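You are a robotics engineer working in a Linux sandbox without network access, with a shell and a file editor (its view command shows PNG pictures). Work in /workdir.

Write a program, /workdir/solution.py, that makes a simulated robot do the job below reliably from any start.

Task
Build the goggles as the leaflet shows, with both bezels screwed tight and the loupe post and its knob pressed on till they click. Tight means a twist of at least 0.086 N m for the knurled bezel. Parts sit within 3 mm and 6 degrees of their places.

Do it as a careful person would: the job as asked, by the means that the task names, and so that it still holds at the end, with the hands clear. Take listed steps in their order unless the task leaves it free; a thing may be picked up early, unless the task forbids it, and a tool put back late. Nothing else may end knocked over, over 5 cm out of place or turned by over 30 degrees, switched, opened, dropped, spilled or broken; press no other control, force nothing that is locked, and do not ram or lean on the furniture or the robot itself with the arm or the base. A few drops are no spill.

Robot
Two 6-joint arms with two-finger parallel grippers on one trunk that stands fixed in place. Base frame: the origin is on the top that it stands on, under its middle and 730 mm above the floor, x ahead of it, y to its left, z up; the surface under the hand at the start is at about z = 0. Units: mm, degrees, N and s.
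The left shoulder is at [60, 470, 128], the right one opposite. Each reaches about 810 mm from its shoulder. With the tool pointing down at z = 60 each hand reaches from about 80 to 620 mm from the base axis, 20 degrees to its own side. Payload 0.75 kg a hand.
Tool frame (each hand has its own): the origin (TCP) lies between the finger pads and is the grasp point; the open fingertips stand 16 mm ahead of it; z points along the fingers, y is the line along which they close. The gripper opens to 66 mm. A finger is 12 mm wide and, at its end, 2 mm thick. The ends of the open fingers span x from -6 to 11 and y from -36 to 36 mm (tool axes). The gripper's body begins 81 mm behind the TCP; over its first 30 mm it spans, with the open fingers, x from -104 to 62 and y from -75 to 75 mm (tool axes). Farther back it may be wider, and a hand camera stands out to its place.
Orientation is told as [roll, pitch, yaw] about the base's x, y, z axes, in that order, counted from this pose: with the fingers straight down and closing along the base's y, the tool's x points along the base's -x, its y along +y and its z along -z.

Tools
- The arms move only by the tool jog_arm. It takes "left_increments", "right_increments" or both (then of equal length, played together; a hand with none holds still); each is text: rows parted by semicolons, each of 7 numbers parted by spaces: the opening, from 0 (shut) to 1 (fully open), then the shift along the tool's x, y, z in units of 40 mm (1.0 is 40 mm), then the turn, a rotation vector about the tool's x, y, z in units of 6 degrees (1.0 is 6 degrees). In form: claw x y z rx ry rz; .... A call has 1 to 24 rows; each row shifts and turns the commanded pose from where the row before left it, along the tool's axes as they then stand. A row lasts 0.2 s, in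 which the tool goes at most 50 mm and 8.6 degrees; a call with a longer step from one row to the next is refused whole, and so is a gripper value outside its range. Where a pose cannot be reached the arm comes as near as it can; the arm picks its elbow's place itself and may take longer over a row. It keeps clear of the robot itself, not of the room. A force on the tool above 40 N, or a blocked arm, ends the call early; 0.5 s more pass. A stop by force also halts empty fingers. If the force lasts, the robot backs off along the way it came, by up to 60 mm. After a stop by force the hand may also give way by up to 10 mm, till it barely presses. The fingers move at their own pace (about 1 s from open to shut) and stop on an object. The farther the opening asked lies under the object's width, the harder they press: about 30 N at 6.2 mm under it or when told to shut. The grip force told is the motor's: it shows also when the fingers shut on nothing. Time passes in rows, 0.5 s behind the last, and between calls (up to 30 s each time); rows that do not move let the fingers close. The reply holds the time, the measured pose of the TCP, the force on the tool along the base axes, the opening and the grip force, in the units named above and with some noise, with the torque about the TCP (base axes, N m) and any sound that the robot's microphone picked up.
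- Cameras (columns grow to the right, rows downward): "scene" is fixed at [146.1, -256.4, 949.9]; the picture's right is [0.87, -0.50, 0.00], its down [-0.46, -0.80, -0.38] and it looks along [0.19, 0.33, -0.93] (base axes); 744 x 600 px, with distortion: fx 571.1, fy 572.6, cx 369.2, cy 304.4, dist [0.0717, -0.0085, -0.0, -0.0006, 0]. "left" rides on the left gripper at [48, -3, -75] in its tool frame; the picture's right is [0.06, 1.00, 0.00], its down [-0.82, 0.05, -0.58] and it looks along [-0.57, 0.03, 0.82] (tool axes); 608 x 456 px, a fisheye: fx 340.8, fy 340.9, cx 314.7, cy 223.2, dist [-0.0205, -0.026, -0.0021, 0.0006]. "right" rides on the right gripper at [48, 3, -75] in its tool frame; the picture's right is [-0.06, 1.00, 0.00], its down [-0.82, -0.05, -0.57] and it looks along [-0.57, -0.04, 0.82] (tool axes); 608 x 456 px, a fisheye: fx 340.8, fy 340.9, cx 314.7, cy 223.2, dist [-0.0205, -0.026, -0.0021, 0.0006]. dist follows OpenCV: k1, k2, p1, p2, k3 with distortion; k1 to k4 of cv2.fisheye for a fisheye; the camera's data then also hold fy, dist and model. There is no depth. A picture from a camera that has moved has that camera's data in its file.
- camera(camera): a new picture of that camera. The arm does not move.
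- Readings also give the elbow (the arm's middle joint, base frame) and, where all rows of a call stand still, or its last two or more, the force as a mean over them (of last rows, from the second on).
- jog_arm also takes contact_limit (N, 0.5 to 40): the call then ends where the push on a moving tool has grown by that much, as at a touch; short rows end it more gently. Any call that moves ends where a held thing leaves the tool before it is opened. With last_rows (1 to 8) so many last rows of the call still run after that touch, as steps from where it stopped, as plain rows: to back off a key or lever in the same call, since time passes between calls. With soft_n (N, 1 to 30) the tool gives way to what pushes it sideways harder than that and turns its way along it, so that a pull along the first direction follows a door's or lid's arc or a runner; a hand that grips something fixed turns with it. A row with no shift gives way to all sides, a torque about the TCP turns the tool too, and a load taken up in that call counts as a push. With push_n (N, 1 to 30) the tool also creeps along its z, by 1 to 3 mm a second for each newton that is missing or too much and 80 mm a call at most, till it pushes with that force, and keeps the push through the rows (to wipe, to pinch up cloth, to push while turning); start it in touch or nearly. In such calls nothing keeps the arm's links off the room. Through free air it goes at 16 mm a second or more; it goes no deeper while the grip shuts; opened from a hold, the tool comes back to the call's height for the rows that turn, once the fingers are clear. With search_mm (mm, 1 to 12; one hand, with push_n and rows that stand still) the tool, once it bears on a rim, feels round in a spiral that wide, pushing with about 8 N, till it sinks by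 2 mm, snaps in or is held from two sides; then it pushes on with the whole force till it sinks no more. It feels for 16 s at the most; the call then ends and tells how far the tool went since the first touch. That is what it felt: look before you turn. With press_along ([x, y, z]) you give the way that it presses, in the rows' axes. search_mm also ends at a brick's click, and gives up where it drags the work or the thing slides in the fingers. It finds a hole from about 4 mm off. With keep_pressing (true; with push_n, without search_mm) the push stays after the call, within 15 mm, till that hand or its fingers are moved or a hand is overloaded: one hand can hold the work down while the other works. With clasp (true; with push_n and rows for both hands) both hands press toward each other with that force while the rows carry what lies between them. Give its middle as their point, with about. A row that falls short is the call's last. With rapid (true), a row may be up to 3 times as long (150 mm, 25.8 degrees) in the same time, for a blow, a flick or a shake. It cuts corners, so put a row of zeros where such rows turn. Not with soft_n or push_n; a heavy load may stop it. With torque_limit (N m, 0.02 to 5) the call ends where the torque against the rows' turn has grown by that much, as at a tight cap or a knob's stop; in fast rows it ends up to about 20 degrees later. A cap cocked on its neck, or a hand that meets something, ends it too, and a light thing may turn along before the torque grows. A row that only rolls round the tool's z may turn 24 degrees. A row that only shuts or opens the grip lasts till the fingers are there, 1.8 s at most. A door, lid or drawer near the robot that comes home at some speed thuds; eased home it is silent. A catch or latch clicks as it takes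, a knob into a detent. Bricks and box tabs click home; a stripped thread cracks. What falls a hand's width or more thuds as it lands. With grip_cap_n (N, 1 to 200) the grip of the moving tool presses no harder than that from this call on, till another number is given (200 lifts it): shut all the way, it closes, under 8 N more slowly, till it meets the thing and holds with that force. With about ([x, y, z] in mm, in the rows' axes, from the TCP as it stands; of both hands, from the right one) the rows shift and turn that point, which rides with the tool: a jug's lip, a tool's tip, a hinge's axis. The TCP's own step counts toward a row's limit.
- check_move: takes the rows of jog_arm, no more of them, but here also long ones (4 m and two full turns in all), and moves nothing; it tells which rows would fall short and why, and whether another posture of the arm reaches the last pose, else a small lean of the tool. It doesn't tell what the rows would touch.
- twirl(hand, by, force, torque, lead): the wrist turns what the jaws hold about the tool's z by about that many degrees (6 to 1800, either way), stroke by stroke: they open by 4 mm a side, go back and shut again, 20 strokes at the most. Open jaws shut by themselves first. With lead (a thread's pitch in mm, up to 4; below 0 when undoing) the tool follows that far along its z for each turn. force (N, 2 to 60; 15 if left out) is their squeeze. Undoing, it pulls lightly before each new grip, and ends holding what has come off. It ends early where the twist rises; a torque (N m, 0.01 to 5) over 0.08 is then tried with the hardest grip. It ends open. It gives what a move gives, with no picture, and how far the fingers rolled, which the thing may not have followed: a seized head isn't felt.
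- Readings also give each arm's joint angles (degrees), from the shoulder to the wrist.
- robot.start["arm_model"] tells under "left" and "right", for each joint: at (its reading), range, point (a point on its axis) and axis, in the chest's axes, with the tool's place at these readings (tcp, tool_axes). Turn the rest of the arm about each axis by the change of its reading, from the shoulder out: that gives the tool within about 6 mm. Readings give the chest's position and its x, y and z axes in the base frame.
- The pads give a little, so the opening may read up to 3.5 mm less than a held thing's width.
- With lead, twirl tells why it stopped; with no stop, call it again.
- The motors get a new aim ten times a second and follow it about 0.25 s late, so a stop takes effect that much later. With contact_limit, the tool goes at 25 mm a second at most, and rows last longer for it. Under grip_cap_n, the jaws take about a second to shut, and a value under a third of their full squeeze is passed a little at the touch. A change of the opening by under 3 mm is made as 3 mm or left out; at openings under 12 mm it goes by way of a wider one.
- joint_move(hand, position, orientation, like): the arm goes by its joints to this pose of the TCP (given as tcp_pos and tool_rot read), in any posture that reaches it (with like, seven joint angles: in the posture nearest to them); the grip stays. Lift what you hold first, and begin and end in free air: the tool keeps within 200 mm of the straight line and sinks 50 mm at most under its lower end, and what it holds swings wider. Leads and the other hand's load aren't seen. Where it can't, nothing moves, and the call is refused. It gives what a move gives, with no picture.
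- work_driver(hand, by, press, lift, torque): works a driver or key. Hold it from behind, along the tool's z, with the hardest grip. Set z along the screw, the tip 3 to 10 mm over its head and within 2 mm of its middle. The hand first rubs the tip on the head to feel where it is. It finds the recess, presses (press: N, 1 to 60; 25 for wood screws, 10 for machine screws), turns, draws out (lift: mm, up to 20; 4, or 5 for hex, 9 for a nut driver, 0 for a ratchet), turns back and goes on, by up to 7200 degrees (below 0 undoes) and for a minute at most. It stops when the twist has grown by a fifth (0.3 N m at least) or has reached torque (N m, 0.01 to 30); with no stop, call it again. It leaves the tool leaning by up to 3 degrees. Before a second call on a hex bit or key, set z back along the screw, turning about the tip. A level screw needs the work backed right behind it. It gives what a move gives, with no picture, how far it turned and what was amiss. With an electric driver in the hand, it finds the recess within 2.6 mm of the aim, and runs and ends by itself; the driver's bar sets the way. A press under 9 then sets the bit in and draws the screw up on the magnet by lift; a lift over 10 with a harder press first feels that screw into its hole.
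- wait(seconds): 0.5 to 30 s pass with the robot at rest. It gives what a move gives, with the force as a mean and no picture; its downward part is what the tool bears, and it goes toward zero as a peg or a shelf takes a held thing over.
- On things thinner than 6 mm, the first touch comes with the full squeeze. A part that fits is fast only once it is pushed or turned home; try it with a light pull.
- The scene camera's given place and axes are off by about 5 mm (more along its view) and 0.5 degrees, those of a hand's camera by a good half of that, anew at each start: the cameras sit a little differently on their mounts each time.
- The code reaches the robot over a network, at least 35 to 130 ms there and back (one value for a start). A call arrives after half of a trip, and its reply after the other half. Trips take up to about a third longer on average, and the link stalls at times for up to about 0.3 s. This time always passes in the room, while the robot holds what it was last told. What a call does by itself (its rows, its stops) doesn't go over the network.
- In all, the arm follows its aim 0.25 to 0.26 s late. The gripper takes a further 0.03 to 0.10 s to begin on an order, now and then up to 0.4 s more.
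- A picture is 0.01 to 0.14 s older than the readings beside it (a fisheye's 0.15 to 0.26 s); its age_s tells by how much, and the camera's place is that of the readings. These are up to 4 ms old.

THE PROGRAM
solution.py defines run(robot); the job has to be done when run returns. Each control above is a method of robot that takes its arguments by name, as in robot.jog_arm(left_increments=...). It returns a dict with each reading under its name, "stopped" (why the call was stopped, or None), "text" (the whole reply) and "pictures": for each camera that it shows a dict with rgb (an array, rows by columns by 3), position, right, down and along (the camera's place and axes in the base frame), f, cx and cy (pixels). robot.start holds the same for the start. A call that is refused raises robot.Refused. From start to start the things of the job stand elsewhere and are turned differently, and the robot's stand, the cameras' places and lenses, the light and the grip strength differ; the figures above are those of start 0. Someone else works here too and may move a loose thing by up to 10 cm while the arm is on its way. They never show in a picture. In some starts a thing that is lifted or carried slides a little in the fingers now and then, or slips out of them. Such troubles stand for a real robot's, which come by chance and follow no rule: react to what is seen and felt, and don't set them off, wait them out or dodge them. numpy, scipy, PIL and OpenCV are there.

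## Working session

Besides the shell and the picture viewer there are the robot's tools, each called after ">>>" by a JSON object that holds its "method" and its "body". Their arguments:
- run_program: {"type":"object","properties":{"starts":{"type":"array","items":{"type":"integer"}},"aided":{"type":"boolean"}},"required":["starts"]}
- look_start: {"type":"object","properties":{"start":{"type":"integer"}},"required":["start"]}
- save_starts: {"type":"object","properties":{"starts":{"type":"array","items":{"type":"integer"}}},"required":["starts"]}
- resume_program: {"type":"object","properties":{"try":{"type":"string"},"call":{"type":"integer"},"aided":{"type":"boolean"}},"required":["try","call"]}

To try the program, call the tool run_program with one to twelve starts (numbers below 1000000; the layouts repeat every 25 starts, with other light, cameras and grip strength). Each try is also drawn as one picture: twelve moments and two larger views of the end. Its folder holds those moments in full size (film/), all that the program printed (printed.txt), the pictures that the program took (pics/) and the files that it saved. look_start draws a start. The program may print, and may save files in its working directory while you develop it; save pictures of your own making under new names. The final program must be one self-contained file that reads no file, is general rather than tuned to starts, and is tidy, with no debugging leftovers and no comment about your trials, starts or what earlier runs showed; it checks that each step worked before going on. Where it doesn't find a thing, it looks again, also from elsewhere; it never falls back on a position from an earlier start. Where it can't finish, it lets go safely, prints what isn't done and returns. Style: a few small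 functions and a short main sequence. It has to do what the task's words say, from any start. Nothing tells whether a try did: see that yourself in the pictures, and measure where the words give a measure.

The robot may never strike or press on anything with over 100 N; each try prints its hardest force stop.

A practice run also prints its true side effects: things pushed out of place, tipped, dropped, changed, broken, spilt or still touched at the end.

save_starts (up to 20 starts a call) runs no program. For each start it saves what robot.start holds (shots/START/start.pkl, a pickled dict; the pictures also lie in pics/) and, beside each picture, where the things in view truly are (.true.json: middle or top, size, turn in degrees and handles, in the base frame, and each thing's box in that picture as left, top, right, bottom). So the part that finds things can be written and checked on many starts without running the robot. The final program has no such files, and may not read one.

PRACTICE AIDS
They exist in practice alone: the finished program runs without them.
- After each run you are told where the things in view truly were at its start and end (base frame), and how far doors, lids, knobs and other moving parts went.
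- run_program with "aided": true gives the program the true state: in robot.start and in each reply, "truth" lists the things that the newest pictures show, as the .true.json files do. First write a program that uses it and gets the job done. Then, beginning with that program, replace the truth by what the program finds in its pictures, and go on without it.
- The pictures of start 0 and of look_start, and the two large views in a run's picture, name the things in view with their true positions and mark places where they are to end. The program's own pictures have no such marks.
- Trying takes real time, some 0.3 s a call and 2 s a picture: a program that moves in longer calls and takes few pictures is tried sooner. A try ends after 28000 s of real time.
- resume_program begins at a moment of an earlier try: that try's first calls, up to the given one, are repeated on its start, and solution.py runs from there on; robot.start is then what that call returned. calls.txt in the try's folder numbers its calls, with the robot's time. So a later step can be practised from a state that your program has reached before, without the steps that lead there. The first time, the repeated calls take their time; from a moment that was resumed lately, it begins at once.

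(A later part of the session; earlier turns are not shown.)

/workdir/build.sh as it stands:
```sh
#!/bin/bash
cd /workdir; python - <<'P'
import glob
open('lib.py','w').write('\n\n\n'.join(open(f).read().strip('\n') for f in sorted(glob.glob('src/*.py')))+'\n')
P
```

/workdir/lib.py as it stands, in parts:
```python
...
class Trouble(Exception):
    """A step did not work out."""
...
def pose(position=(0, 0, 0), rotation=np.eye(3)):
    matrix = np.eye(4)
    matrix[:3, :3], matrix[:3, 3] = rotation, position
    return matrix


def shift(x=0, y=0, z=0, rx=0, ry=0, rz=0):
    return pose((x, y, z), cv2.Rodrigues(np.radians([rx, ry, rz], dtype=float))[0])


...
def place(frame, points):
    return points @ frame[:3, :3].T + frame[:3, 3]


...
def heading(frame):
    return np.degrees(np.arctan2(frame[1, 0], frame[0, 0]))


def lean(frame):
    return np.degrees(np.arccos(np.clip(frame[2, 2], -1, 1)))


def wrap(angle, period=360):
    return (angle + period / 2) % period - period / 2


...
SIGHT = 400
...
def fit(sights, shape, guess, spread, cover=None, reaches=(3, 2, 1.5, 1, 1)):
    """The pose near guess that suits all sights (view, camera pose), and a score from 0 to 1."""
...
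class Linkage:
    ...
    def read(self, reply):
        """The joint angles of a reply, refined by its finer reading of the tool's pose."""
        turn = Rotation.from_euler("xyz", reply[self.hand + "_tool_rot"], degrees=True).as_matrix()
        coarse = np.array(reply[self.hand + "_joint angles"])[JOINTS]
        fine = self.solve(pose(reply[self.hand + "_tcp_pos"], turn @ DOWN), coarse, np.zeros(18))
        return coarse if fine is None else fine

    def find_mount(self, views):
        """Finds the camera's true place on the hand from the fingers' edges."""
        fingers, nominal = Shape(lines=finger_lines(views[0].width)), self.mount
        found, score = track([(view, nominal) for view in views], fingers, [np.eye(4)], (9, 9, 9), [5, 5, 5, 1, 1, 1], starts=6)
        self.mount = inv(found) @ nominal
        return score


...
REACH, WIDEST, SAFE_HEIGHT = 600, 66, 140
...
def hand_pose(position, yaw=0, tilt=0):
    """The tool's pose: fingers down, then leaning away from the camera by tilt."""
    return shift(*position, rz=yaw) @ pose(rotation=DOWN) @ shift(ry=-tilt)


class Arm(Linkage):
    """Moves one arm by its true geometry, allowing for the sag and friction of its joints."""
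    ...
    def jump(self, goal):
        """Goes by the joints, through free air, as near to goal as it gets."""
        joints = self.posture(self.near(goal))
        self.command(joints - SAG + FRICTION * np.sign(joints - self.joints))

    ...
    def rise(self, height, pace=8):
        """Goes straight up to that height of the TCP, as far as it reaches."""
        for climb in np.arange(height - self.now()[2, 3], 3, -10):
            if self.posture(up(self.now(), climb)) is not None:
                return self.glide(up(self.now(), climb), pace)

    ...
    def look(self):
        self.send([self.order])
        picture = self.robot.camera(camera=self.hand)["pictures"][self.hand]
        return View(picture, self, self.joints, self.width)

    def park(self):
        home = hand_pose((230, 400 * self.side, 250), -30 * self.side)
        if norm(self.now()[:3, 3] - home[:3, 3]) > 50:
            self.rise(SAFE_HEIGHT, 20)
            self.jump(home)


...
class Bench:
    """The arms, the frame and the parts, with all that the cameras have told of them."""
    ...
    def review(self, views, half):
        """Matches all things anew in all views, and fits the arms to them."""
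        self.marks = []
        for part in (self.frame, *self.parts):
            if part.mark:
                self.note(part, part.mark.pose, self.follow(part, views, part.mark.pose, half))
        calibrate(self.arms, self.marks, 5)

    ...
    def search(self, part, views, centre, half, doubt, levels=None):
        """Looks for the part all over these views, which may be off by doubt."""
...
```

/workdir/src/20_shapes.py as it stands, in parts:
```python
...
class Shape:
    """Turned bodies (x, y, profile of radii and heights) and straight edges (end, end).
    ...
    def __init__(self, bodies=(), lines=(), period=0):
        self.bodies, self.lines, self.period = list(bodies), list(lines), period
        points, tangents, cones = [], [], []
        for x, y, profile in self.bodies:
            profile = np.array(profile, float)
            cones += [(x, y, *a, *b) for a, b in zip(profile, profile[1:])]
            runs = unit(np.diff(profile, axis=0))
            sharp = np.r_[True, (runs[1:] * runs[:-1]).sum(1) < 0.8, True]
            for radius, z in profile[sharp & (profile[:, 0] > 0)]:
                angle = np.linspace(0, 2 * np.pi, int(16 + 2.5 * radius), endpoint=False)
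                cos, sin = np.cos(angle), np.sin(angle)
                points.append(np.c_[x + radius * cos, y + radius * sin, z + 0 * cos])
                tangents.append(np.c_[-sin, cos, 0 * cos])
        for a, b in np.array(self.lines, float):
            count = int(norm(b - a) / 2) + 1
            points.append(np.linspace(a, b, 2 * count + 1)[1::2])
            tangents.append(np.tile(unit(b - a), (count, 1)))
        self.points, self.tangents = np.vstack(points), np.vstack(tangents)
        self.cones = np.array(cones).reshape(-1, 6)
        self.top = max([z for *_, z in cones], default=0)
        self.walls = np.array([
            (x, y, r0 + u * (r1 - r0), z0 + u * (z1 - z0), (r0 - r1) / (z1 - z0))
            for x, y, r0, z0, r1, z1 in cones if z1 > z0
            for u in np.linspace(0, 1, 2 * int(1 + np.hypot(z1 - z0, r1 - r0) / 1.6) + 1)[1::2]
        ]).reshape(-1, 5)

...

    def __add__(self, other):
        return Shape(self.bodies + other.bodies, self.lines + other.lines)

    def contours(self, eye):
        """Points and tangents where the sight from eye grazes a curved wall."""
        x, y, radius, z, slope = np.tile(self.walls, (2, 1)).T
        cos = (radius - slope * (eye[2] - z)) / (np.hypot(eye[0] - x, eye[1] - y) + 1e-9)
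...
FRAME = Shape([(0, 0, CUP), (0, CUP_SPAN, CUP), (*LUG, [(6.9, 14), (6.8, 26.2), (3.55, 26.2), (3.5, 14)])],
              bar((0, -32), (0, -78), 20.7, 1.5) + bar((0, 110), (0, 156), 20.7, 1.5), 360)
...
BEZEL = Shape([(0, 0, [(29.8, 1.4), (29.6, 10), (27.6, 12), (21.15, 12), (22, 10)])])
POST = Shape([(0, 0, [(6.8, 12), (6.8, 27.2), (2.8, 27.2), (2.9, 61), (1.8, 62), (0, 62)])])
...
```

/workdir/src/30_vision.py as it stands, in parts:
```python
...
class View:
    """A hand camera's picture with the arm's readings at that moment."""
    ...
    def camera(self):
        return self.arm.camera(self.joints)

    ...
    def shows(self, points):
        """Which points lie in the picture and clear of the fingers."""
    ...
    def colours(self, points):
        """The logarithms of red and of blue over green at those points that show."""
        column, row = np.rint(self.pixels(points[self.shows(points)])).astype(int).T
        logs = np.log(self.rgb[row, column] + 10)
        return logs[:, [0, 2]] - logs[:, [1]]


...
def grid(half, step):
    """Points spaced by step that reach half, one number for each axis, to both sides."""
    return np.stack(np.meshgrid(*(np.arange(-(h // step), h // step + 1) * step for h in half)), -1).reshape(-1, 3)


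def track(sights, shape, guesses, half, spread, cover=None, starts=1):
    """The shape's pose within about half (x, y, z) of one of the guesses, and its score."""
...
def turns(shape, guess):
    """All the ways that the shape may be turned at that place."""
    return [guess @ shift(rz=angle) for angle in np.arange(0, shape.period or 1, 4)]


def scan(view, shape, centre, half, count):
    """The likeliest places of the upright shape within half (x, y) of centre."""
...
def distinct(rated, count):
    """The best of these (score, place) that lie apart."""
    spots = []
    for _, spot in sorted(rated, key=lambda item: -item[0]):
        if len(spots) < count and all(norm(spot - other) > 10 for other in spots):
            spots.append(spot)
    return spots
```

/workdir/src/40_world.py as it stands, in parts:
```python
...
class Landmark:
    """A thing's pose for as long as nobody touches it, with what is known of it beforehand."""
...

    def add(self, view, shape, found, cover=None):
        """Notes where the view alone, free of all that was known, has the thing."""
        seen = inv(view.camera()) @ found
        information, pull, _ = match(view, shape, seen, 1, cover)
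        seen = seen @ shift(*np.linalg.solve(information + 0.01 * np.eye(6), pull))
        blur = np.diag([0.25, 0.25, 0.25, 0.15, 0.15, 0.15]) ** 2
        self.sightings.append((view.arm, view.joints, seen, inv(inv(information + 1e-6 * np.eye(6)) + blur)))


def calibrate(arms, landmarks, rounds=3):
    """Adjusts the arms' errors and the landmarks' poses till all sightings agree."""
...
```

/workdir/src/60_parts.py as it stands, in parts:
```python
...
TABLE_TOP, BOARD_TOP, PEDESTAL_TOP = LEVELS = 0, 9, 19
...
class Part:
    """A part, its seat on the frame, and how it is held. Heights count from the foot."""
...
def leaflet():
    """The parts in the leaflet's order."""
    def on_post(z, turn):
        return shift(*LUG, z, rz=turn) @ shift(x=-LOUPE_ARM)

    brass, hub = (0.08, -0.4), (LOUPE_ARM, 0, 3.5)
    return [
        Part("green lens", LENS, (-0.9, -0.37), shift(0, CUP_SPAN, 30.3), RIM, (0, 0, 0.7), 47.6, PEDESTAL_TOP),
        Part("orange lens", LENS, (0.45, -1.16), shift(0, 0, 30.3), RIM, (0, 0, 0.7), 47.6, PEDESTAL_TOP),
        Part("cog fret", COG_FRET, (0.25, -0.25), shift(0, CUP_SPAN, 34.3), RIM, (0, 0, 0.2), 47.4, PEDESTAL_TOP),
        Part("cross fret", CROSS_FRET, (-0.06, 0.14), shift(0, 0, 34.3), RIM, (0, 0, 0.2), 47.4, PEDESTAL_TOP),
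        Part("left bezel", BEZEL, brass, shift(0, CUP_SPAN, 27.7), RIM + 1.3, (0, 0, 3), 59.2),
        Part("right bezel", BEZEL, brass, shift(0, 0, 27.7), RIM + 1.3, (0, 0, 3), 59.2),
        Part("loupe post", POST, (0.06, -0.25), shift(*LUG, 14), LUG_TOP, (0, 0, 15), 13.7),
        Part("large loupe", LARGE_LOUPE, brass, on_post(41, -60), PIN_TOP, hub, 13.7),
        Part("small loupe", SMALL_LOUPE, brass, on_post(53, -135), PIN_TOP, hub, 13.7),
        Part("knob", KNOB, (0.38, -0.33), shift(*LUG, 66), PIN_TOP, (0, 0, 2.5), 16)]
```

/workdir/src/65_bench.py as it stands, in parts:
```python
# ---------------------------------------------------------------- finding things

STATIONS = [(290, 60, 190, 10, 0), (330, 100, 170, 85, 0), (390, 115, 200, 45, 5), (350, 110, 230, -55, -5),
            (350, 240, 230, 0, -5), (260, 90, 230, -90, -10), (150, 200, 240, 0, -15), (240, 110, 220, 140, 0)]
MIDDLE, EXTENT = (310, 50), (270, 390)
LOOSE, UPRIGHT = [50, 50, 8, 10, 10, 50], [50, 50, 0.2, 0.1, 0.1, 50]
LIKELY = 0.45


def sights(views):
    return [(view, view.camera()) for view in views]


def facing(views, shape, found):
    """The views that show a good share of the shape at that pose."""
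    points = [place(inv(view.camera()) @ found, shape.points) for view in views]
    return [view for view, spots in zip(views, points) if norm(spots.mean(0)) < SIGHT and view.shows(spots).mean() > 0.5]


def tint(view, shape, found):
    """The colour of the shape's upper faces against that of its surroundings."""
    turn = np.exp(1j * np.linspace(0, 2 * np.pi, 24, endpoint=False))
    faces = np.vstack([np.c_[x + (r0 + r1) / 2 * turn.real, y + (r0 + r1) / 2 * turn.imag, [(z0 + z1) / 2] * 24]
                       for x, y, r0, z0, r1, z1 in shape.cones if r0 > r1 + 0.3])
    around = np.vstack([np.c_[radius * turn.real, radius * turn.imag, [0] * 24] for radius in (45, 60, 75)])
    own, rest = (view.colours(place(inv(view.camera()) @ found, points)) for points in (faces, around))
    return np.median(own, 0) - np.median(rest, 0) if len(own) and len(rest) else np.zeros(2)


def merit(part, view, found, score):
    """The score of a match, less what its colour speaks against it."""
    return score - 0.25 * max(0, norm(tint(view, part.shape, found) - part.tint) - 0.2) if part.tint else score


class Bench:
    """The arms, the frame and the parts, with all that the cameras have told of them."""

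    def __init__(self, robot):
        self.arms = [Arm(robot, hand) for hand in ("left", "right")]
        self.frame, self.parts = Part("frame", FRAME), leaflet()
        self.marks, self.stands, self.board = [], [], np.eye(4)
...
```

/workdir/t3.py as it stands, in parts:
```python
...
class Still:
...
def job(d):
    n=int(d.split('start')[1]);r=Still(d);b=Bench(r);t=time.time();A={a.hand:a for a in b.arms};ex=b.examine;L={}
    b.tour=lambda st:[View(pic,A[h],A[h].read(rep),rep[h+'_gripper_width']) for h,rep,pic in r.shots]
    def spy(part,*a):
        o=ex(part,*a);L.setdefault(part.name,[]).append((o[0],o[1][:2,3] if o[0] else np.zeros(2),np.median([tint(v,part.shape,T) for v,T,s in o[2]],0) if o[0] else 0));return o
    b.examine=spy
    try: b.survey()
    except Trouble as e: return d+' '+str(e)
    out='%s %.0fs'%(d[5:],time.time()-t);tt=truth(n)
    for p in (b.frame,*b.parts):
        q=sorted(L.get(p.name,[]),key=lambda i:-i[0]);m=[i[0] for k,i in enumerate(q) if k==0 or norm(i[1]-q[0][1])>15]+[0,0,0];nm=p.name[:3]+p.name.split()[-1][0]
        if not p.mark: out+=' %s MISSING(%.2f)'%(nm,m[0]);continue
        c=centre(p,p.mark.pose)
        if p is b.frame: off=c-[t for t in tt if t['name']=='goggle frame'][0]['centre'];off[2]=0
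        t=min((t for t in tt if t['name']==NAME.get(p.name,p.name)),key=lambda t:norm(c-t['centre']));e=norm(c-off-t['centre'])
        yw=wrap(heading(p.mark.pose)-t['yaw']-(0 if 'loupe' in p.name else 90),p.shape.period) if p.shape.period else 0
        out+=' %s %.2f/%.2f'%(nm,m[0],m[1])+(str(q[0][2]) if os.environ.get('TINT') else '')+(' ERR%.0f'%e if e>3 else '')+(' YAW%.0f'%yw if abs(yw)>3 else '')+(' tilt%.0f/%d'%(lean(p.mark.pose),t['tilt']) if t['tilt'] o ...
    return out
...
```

View /workdir/pics/m.png

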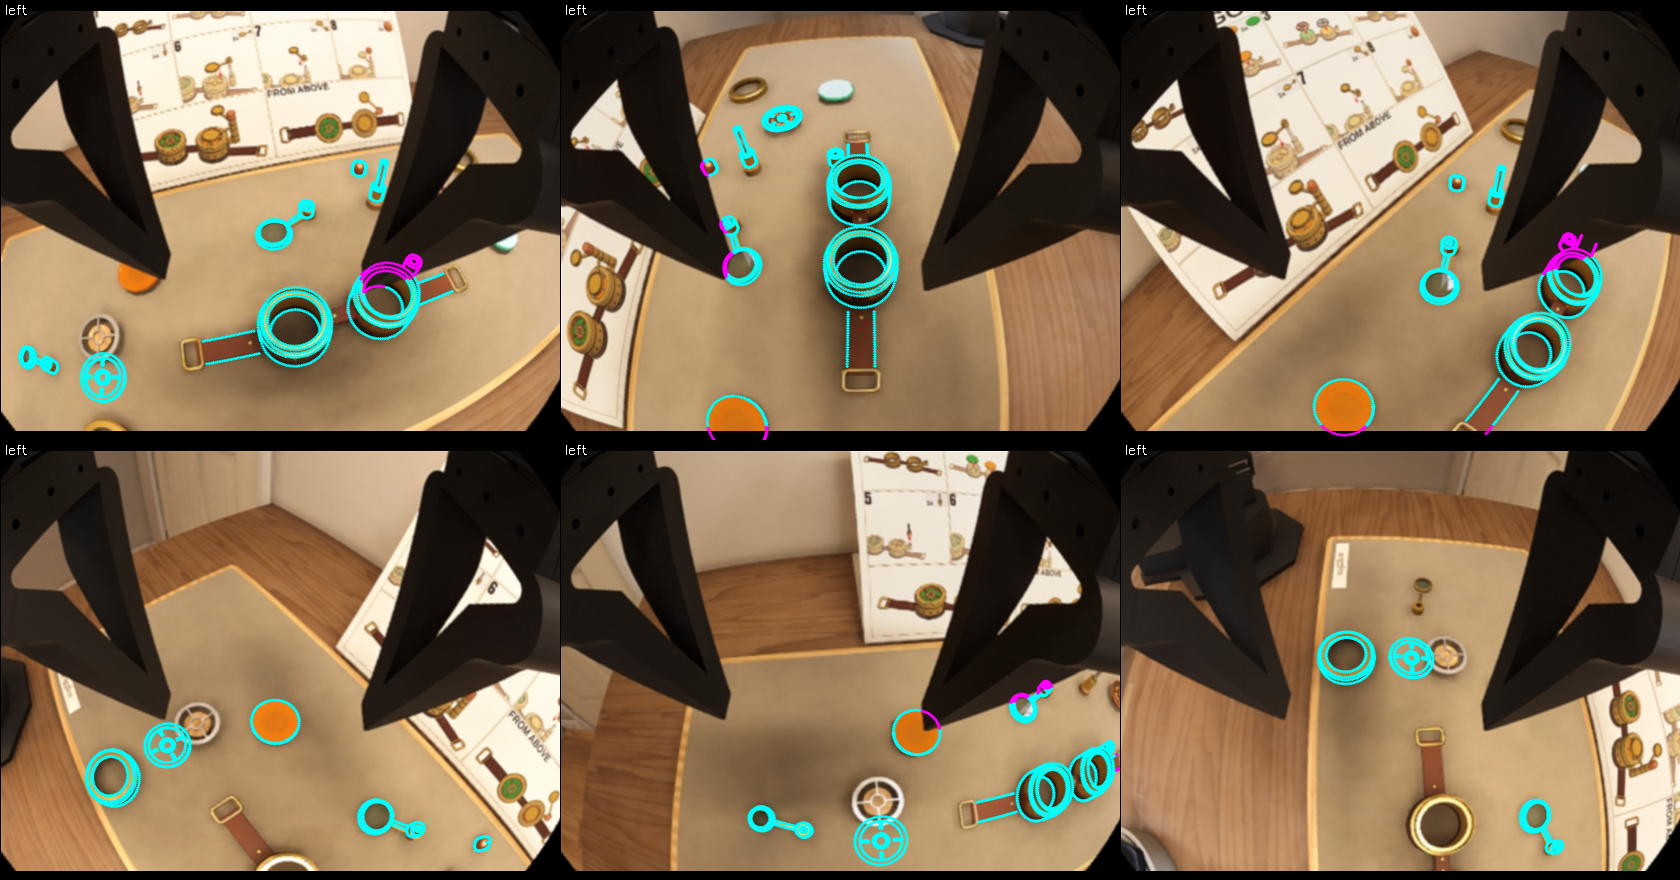

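```bash
cd /workdir; export OMP_NUM_THREADS=1 OPENBLAS_NUM_THREADS=1; cat > t6.py <<'E'
from t3 import *
def job2(d):
    n=int(d.split('start')[1]);r=Still(d);b=Bench(r);A={a.hand:a for a in b.arms};out=[d]
    V=[View(pic,A[h],A[h].read(rep),rep[h+'_gripper_width']) for h,rep,pic in r.shots]
    for arm in b.arms: arm.find_mount([view for view in V if view.arm is arm][::2])
    def rep(tag):
        m=b.frame.mark;out.append(f"{tag} {m.pose[:3,3]} {heading(m.pose):.1f} L{b.arms[0].errors[6:12]} R{b.arms[1].errors[6:12]} "+' '.join(a.hand[0]+'%.1f'%norm(gap(m.pose,a.camera(j)@s)[:3]) for a,j,s,i in m.sightings))
    ex=b.examine
    def spy(*a):
        o=ex(*a)
        if o[0]: out.append('  cand %.2f %s %.0f '%(o[0],o[1][:3,3],heading(o[1]))+' '.join(v.arm.hand[0]+'%.2f'%s for v,T,s in o[2]))
        return o
    b.examine=spy
    b.search(b.frame,V,MIDDLE,EXTENT,40);rep('search')
    for h in (25,12,6): b.review(V,h);rep(h)
    return '\n'.join(out)
for o in Pool(2).imap(job2,['runs/013_start10','runs/013_start18','runs/013_start20','runs/013_start21']): print(o)
E
python t6.py
```

```text
runs/013_start10
  cand 0.78 [341.33  -7.82   2.92] -4 r0.83 r0.81 r0.85 r0.78 r0.85 r0.88 l0.42 l0.33 l0.36 l0.44 l0.42
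  cand 0.62 [346.46  69.89  -0.45] 176 r0.57 r0.67 r0.58 r0.59 r0.80 l0.46 l0.35 l0.34 l0.41 l0.68 l0.36
  cand 0.72 [339.11  70.04  -2.95] 177 r0.79 r0.75 r0.78 r0.70 r0.86 r0.80 l0.37 l0.28 l0.34 l0.45 l0.62 l0.41
  cand 0.67 [341.3   -7.88   3.06] -4 r0.83 r0.57 r0.63 r0.60 r0.74 r0.88 l0.37 l0.33 l0.45 l0.42 l0.41
  cand 0.78 [341.34  -7.82   2.9 ] -4 r0.84 r0.81 r0.85 r0.81 r0.85 r0.88 l0.41 l0.34 l0.34 l0.41 l0.42
search [327.18  15.04   9.  ] 0.7 L[0. 0. 0. 0. 0. 0.] R[-0.1  -0.31 -0.15  2.19 -1.32 -4.3 ] r21.6 r20.2 r17.5 r30.8 r25.3 r28.1
25 [327.16  17.42   8.98] 0.5 L[-1.12 -0.03 -0.06 -1.95  0.12 -2.23] R[-0.32 -0.62 -0.5   2.27 -0.92 -4.3 ] r0.3 r0.4 r0.3 r0.4 r0.2 r0.9 l0.9 l1.6
12 [338.44  14.09   8.99] -0.7 L[-1.23  0.35 -0.5  -3.94 -0.25 -5.07] R[-1.47 -0.63 -0.49  2.26 -0.94 -4.29] r0.3 r0.3 r0.3 r0.4 r0.2 r0.9 l0.7 l2.9 l1.5
6 [332.68  13.31   8.97] 0.2 L[ 0.31  0.91 -0.84 -4.82 -0.44 -4.48] R[-0.65 -0.62 -0.49  2.26 -0.93 -4.31] r0.3 r0.3 r0.3 r0.4 r0.2 r0.9 l0.9 l1.9 l1.9 l12.4 l2.3
runs/013_start18
  cand 0.75 [322.66  88.47   9.38] -176 r0.54 r0.49 r0.53 r0.59 r0.60 l0.77 l0.76 l0.78 l0.77 l0.75 l0.80
  cand 0.74 [322.67  88.46   9.34] -176 r0.53 r0.44 r0.55 r0.55 r0.55 l0.77 l0.77 l0.78 l0.77 l0.75 l0.79
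  cand 0.78 [318.18  23.22  10.16] 1 r0.83 r0.78 r0.82 r0.78 r0.83 l0.61 l0.50 l0.65 l0.59 l0.55
  cand 0.75 [322.66  88.49   9.4 ] -176 r0.55 r0.45 r0.59 r0.61 r0.57 l0.77 l0.76 l0.78 l0.78 l0.75 l0.80
  cand 0.79 [316.4   25.56  12.87] 1 r0.83 r0.78 r0.82 r0.77 r0.87 r0.83 l0.50 l0.50 l0.62 l0.59 l0.53
search [328.35  11.49   9.  ] -1.0 L[-0.63 -1.27 -0.55 -1.26  1.18 -3.6 ] R[-0.4  -1.06 -0.37 -1.91  2.13  0.69] r15.4 r14.5 r14.4 r19.0 r19.3 r18.9 l3.2 l6.3 l12.7 l16.1 l4.0
25 [330.49   9.49   8.99] -0.9 L[ 0.19 -0.68 -1.07 -2.21  0.84 -4.01] R[-0.21 -1.29  1.17 -2.09  0.32  0.87] r4.4 r4.6 r2.1 r5.9 r7.2 l2.5 l6.4 l6.1 l0.9 l7.1
12 [325.23   7.11   8.98] -0.4 L[ 0.61 -0.59 -0.22 -1.86  0.17 -3.92] R[ 0.1   0.09  0.17 -2.    1.43  0.69] r0.3 r3.9 r0.6 r0.9 r0.3 l0.9 l4.1 l6.9 l3.7 l1.3
6 [322.14  10.72   9.  ] -0.2 L[ 0.64  0.13 -0.05 -1.86  0.57 -3.8 ] R[ 0.45  0.23 -0.22 -2.1   1.85  0.76] r0.2 r0.6 r0.2 r1.0 r0.6 l0.2 l0.1 l0.4 l1.6 l0.4
runs/013_start20
  cand 0.76 [308.18 111.01  15.6 ] -177 r0.78 r0.75 r0.80 r0.85 r0.87 l0.46 l0.45 l0.60 l0.58 l0.65 l0.47
  cand 0.75 [321.69 103.92   4.75] 179 r0.54 r0.47 r0.54 r0.61 r0.62 l0.77 l0.73 l0.81 l0.77 l0.75 l0.78
  cand 0.78 [317.59  22.    13.23] 3 r0.84 r0.80 r0.86 r0.84 r0.85 l0.50 l0.42 l0.49 l0.62 l0.65 l0.49
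  cand 0.78 [321.42  27.06  -0.76] -2 r0.52 r0.48 r0.52 r0.53 r0.65 r0.60 l0.85 l0.80 l0.84 l0.83 l0.86 l0.85
  cand 0.82 [321.4   27.06  -0.69] -2 r0.61 r0.50 r0.53 r0.62 r0.72 r0.79 l0.84 l0.80 l0.85 l0.83 l0.85 l0.85
search [323.16  11.71   9.  ] -1.4 L[ 1.2   0.71  0.03  0.23 -2.98  0.8 ] R[ 0.16 -0.65  1.66 -1.47 -0.18  2.7 ] r17.0 r25.6 r21.2 r28.6 r22.5 r24.4 l17.1 l15.9 l16.1 l18.3 l18.1 l18.1
25 [326.9    5.8    8.99] -1.0 L[ 0.73  0.24 -0.51  0.35 -2.44  0.77] R[-0.31 -0.11  0.14 -1.98  2.25  3.16] r0.1 r0.1 r0.1 r0.5 r0.7 l0.3 l0.1 l0.1 l0.9 l1.1 l0.3
12 [326.87   5.83   8.99] -1.0 L[ 0.72  0.18 -0.5   0.36 -2.43  0.76] R[-0.31 -0.12  0.16 -1.98  2.23  3.16] r0.1 r0.1 r0.1 r0.5 r0.7 l0.4 l0.3 l0.1 l1.0 l1.0 l0.2
6 [326.87   5.83   8.99] -1.0 L[ 0.72  0.18 -0.5   0.36 -2.43  0.76] R[-0.31 -0.13  0.16 -1.98  2.23  3.16] r0.1 r0.1 r0.1 r0.5 r0.7 l0.4 l0.3 l0.1 l1.0 l1.0 l0.2
runs/013_start21
  cand 0.77 [328.69  93.8   10.44] -178 r0.73 r0.75 r0.79 r0.76 r0.83 r0.77 l0.72 l0.72 l0.76 l0.73 l0.76
  cand 0.73 [328.16  88.66   4.37] -179 r0.72 r0.75 r0.79 r0.76 r0.69 l0.67 l0.48 l0.55 l0.61 l0.71 l0.54
  cand 0.79 [329.89  10.71   5.23] 1 r0.79 r0.79 r0.85 r0.81 r0.82 r0.82 l0.59 l0.51 l0.68 l0.65 l0.53
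  cand 0.81 [329.88  -7.77  16.6 ] 1 r0.79 r0.80 r0.66 r0.78 r0.82 r0.82 l0.81 l0.59 l0.85 l0.79 l0.73
  cand 0.53 [336.66  96.7  -12.26] -180 r0.44 r0.47 r0.56 r0.61 r0.67 r0.48 l0.43 l0.38 l0.44 l0.49 l0.40
search [317.11  13.28   9.  ] 0.4 L[-0.46  0.03  0.58 -0.56  2.78 -0.72] R[-0.18  0.29 -0.2   1.93  1.04  0.95] r12.8 r11.6 r14.1 r13.1 r14.0 r13.8 l24.1 l27.5 l25.5 l28.0 l27.7
25 [317.03  14.04   9.  ] 0.5 L[-0.38  0.29  0.07 -0.65  3.31 -0.53] R[-0.16  0.14 -0.21  1.95  1.03  0.89] r0.1 r0.4 r0.3 r0.3 r0.1 r0.3 l0.0 l0.3 l0.2 l0.5 l0.4
12 [317.04  14.04   9.  ] 0.5 L[-0.38  0.3   0.06 -0.65  3.31 -0.53] R[-0.16  0.14 -0.21  1.95  1.03  0.89] r0.1 r0.4 r0.3 r0.3 r0.1 r0.3 l0.0 l0.3 l0.2 l0.6 l0.4
6 [317.03  14.04   9.  ] 0.5 L[-0.38  0.3   0.06 -0.65  3.31 -0.53] R[-0.16  0.14 -0.21  1.95  1.03  0.89] r0.1 r0.4 r0.3 r0.3 r0.1 r0.3 l0.0 l0.3 l0.2 l0.5 l0.4
```

```bash
cd /workdir; export OMP_NUM_THREADS=1 OPENBLAS_NUM_THREADS=1; python - <<'E'
s=open('src/40_world.py').read()
s=s.replace('''    def add(self, view, shape, found, cover=None):
        """Notes where the view alone, free of all that was known, has the thing."""
        seen = inv(view.camera()) @ found
''','''    def add(self, view, shape, seen, cover=None):
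        """Notes where the view alone, free of all that was known, has the thing (camera's frame)."""
''')
open('src/40_world.py','w').write(s)
open('src/65_bench.py','w').write('''# ---------------------------------------------------------------- finding things

STATIONS = [(290, 60, 190, 10, 0), (330, 100, 170, 85, 0), (390, 115, 200, 45, 5), (350, 110, 230, -55, -5),
            (350, 240, 230, 0, -5), (260, 90, 230, -90, -10), (150, 200, 240, 0, -15), (240, 110, 220, 140, 0)]
MIDDLE, EXTENT = (310, 50), (250, 370)
BOARD_BACK = 208
LOOSE, UPRIGHT = [50, 50, 8, 10, 10, 50], [50, 50, 0.2, 0.1, 0.1, 50]
LIKELY = 0.45


def sights(views):
    return [(view, view.camera()) for view in views]


def facing(views, shape, found):
    """The views that show a good share of the shape at that pose."""
    points = [place(inv(view.camera()) @ found, shape.points) for view in views]
    return [view for view, spots in zip(views, points) if norm(spots.mean(0)) < SIGHT and view.shows(spots).mean() > 0.5]


def follow(views, shape, guess, doubt):
    """Each view that shows the shape, with its pose in the camera's frame and its score."""
    guesses = [guess @ shift(rz=angle) for angle in grid((doubt / 3 * bool(shape.period), 0, 0), 3)[:, 0]]
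    spread = [5, 5, 0.5 + doubt / 4, *[3 if shape.width > 25 else 1] * 2, 4]
    tracks = [(view, *track(sights([view]), shape, guesses, (doubt, doubt, 0), spread)) for view in facing(views, shape, guess)]
    return sorted(((view, inv(view.camera()) @ found, score) for view, found, score in tracks), key=lambda item: -item[2])


def tint(view, shape, seen):
    """The colour of the shape's upper faces against that of its surroundings."""
    turn = np.exp(1j * np.linspace(0, 2 * np.pi, 24, endpoint=False))
    faces = np.vstack([np.c_[x + (r0 + r1) / 2 * turn.real, y + (r0 + r1) / 2 * turn.imag, [(z0 + z1) / 2] * 24]
                       for x, y, r0, z0, r1, z1 in shape.cones if r0 > r1 + 0.3])
    around = np.vstack([np.c_[radius * turn.real, radius * turn.imag, [0] * 24] for radius in (45, 60, 75)])
    own, rest = (view.colours(place(seen, points)) for points in (faces, around))
    return np.median(own, 0) - np.median(rest, 0) if len(own) and len(rest) else np.zeros(2)


def merit(part, view, seen, score):
    """The score of a match, less what its colour speaks against it."""
    return score - 0.25 * max(0, norm(tint(view, part.shape, seen) - part.tint) - 0.2) if part.tint else score


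def examine(part, views, spot, doubt):
    """How well the part matches the thing at spot, and its track in each view."""
    cores = follow(views, part.shape.core(), pose(spot), doubt)[:4]
    if len(cores) < 2:
        return 0, []
    poses = [view.camera() @ seen for view, seen, _ in cores]
    aligned = [(view, pose(spot - found[:3, 3]) @ view.camera()) for (view, *_), found in zip(cores, poses)]
    guesses = turns(part.shape, pose(spot, poses[0][:3, :3]))
    found, _ = track(aligned[:1 if doubt > 10 else 4], part.shape, guesses, (1.5, 1.5, 0), [2, 2, 1, 3, 3, 4], starts=3)
    tracks = follow(views, part.shape, found, doubt)
    merits = sorted((merit(part, *item) for item in tracks), reverse=True)
    return np.mean(merits[:max(4, len(merits) * 2 // 3)]) if len(merits) > 1 else 0, tracks


def columns(shape, frame):
    """Upright cylinders (x, y, radius, top) that hold the shape at that pose."""
    return [(*place(frame, np.array([x, y, z]))[:2], radius, frame[2, 3] + z)
            for x, y, profile in shape.bodies for radius, z in profile]


class Bench:
    """The arms, the frame and the parts, with all that the cameras have told of them."""

    def __init__(self, robot):
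        self.arms = [Arm(robot, hand) for hand in ("left", "right")]
        self.frame, self.parts = Part("frame", FRAME), leaflet()
        self.marks, self.stands, self.board = [], [], pose((*MIDDLE, BOARD_TOP))

    def make_way(self, arm):
        for other in self.arms:
            if other is not arm:
                other.park()

    def tour(self, stations):
        """Takes pictures from these stations, with one arm after the other."""
        views = []
        for arm in self.arms[::-1]:
            self.make_way(arm)
            arm.rise(SAFE_HEIGHT, 20)
            for x, y, z, yaw, tilt in stations:
                arm.jump(hand_pose((x, MIDDLE[1] + arm.side * y, z), -arm.side * yaw, tilt))
                views.append(arm.look())
        return views

    def survey(self):
        """Finds the frame and the parts, and with them the errors of the arms."""
        views = self.tour(STATIONS)
        for arm in self.arms:
            if arm.find_mount([view for view in views if view.arm is arm][::2]) < 0.6:
                raise Trouble(f"the {arm.hand} camera does not show the fingers")
        if not self.search(self.frame, views, MIDDLE, EXTENT, 40):
            views += self.tour(np.add(STATIONS, (-40, 30, 20, 20, 0)))
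        self.review(views, 20)
        if not self.search(self.frame, views, MIDDLE, EXTENT, 8):
            raise Trouble("the frame is not to be seen")
        self.board = self.frame.mark.pose
        for doubt in (8, 5):
            for part in sorted(self.parts, key=lambda part: -len(part.shape.points)):
                if not part.mark:
                    self.search(part, views, MIDDLE, EXTENT, doubt)
            self.review(views, doubt / 2)
        self.stands = [(*part.mark.pose[:2, 3], 13 if part.thin else 9, PEDESTAL_TOP + 1)
                       for part in self.parts if part.mark and (part.thin or part.shape is POST)]
        bezels = [part for part in self.parts if part.shape is BEZEL and part.mark]
        for part, mark in zip(bezels, sorted((part.mark for part in bezels), key=lambda mark: -mark.pose[1, 3])):
            part.mark = mark

    def review(self, views, doubt):
        """Matches all things anew in all views, and fits the arms to them."""
        self.marks = []
        for part in (self.frame, *self.parts):
            if part.mark:
                self.note(part, part.mark.pose, follow(views, part.shape, part.mark.pose, doubt))
                if len(part.mark.sightings) < 2:
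                    part.mark = None
        calibrate(self.arms, self.marks, 5)

    def note(self, part, found, tracks=()):
        """Gives the part a new landmark, upright on a known level if it seems to be so."""
        level = BOARD_TOP if part is self.frame else min(LEVELS, key=lambda z: abs(z - found[2, 3]))
        if part is self.frame or abs(level - found[2, 3]) < 3 and lean(found) < max(4, 200 / part.shape.width):
            part.mark = Landmark(shift(*found[:2, 3], level, rz=heading(found)), UPRIGHT)
        else:
            part.mark = Landmark(found, LOOSE)
        self.marks.append(part.mark)
        for view, seen, score in tracks:
            if score > LIKELY:
                part.mark.add(view, part.shape, seen)

    def search(self, part, views, centre, half, doubt, levels=None):
        """Looks for the part all over these views, which may be off by doubt."""
        core, rated = Part("", part.shape.core(), part.tint), []
        taken = np.array(self.obstacles(part, stands=False) or [(0, 0, 0, 0)])
        for view, level in product(views, levels or [part.level]):
            for guess in scan(view, core.shape, np.r_[centre, level], half, 6):
                found, score = fit(sights([view]), core.shape, guess, [5, 5, doubt / 4, 4, 4, 1], reaches=(4, 3, 2, 1, 1))
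                free = (norm(taken[:, :2] - found[:2, 3], axis=1) > taken[:, 2] + 3).all()
                if score > LIKELY and free and (inv(self.board) @ found)[0, 3] < BOARD_BACK:
                    rated.append((merit(core, view, inv(view.camera()) @ found, score), found[:3, 3]))
        best, tracks = max((examine(part, views, spot, doubt) for spot in distinct(rated, 5)),
                           key=lambda result: result[0], default=(0, []))
        if best > LIKELY:
            mark = Landmark(tracks[0][0].camera() @ tracks[0][1], LOOSE)
            for view, seen, score in tracks:
                if score > LIKELY:
                    mark.add(view, part.shape, seen)
            calibrate(self.arms, self.marks + [mark], 5)
            self.note(part, mark.pose, tracks)
            calibrate(self.arms, self.marks)
        return best > LIKELY

    def obstacles(self, but=None, stands=True):
        """Upright cylinders (x, y, radius, top) round all known things."""
        things = [part for part in (self.frame, *self.parts) if part.mark and part is not but]
        return (self.stands if stands else []) + [c for part in things for c in columns(part.shape, part.mark.pose)]
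''')
s=open('src/20_shapes.py').read()
s=s.replace('''        self.top = max([z for *_, z in cones], default=0)
''','''        self.top = max([z for *_, z in cones], default=0)
        self.width = np.ptp(self.points[:, :2], axis=0).max()
''')
s=s.replace('''    def __add__(self, other):
        return Shape(self.bodies + other.bodies, self.lines + other.lines)
''','''    def __add__(self, other):
        return Shape(self.bodies + other.bodies, self.lines + other.lines, self.period)

    def core(self):
        return Shape(self.bodies[:1])
''')
open('src/20_shapes.py','w').write(s)
s=open('src/60_parts.py').read()
s=s.replace('(0.38, -0.33)','(0.3, -0.24)').replace('(0.06, -0.25)','(-0.03, 0.05)').replace('(-0.9, -0.37)','(-0.7, -0.25)').replace('brass, hub = (0.08, -0.4)','brass, hub = (0.06, -0.35)')
open('src/60_parts.py','w').write(s)
s=open('t3.py').read()
s=s.replace("ex=b.examine;","ex=EX;").replace("b.examine=spy","lib.examine=spy").replace("NAME=","EX=examine\nNAME=")
s=s.replace("L.setdefault(part.name,[]).append((o[0],o[1][:2,3] if o[0] else np.zeros(2),np.median([tint(v,part.shape,T) for v,T,s in o[2]],0) if o[0] else 0))","L.setdefault(part.name,[]).append((o[0]*(a[-1]<30),(o[1][0][0].camera()@o[1][0][1])[:2,3] if o[0] else np.zeros(2),np.median([tint(v,part.shape,T) for v,T,s in o[1]],0) if o[0] else 0))")
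s=s.replace("if p is b.frame: off=c-[t for t in tt if t['name']=='goggle frame'][0]['centre'];off[2]=0","if p is b.frame: c0=np.array([t for t in tt if t['name']=='goggle frame'][0]['centre']);G=pose(c0*(1,1,0))@shift(rz=-heading(p.mark.pose))@pose(-c*(1,1,0))\n        c=place(G,c);off=0")
s=s.replace("wrap(heading(p.mark.pose)-t","wrap(heading(G@p.mark.pose)-t")
open('t3.py','w').write(s)
E
./build.sh; timeout 579 python t3.py 'runs/013_start*'
```

```text
013_start0 74s fraf 0.84/0.78 grel 0.71/0.55 oral 0.86/0.00 cogf 0.82/0.32 crof 0.74/0.54 lefb 0.72/0.67 tilt13/13 rigb 0.66/0.29 loup 0.70/0.00 larl 0.79/0.33 smal 0.75/0.35 knok 0.62/0.50
013_start1 77s fraf 0.85/0.79 grel 0.75/0.55 oral 0.86/-0.17 cogf 0.79/0.37 crof 0.77/0.50 lefb 0.79/0.79 rigb 0.79/0.35 loup 0.68/0.00 larl 0.82/0.43 smal 0.78/0.34 knok 0.57/0.42
013_start10 77s fraf 0.85/0.78 grel 0.72/0.53 oral 0.84/0.01 cogf 0.75/0.33 crof 0.77/0.53 lefb 0.79/0.78 rigb 0.78/0.32 loup 0.70/0.40 larl 0.78/0.39 smal 0.78/0.41 knok 0.67/0.50
013_start13 79s fraf 0.83/0.77 grel 0.72/0.55 oral 0.86/0.10 cogf 0.82/0.38 crof 0.72/0.57 lefb 0.77/0.74 rigb 0.74/0.38 tilt15/14 loup 0.74/0.24 larl 0.80/0.47 smal 0.79/0.36 knok 0.62/0.48 tilt14/0
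013_start18 77s fraf 0.86/0.79 grel 0.71/0.54 oral 0.85/0.00 cogf 0.82/0.39 crof 0.77/0.57 lefb 0.79/0.77 rigb 0.77/0.35 loup 0.73/0.36 larl 0.81/0.37 smal 0.76/0.35 tilt5/0 knok 0.64/0.51
013_start20 75s fraf 0.85/0.81 grel 0.67/0.56 oral 0.86/-0.02 cogf 0.80/0.30 crof 0.75/0.56 lefb 0.78/0.76 tilt10/10 rigb 0.75/0.43 loup 0.69/0.26 larl 0.77/0.33 smal 0.70/0.43 knok 0.70/0.49
013_start21 75s fraf 0.83/0.76 grel 0.75/0.75 ERR390 oral 0.47/-0.11 ERR391 cogf 0.72/0.34 crof 0.77/0.43 lefb 0.76/0.60 rigb 0.60/0.26 tilt18/18 loup 0.65/0.32 larl 0.79/0.42 smal 0.69/0.40 knok 0.64/0.36
013_start23 78s fraf 0.84/0.77 grel 0.69/0.51 oral 0.83/0.03 cogf 0.79/0.35 crof 0.75/0.57 lefb 0.79/0.74 rigb 0.74/0.33 loup 0.73/0.00 larl 0.79/0.38 smal 0.74/0.42 knok 0.63/0.47 tilt20/0
013_start3 74s fraf 0.85/0.79 grel 0.73/0.55 oral 0.86/0.01 cogf 0.80/0.36 crof 0.77/0.56 lefb 0.80/0.79 rigb 0.79/0.29 loup 0.74/0.41 larl 0.82/0.39 smal 0.78/0.42 knok 0.65/0.48
013_start4 75s fraf 0.85/0.78 grel 0.70/0.55 oral 0.86/0.00 cogf 0.80/0.34 crof 0.76/0.54 lefb 0.72/0.67 tilt14/14 rigb 0.69/0.36 tilt18/18 loup 0.76/0.40 larl 0.81/0.30 smal 0.75/0.44 knok 0.60/0.41
013_start5 78s fraf 0.83/0.76 grel 0.68/0.56 oral 0.86/0.00 cogf 0.77/0.32 crof 0.77/0.50 lefb 0.70/0.68 tilt12/13 rigb 0.65/0.32 tilt10/10 loup 0.65/0.00 larl 0.79/0.35 smal 0.78/0.38 knok 0.68/0.52
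013_start7 82s fraf 0.79/0.72 grel 0.71/0.55 oral 0.86/0.08 cogf 0.76/0.40 crof 0.70/0.53 lefb 0.74/0.73 rigb 0.73/0.31 loup 0.71/0.34 larl 0.78/0.41 smal 0.73/0.42 knok 0.60/0.47
```

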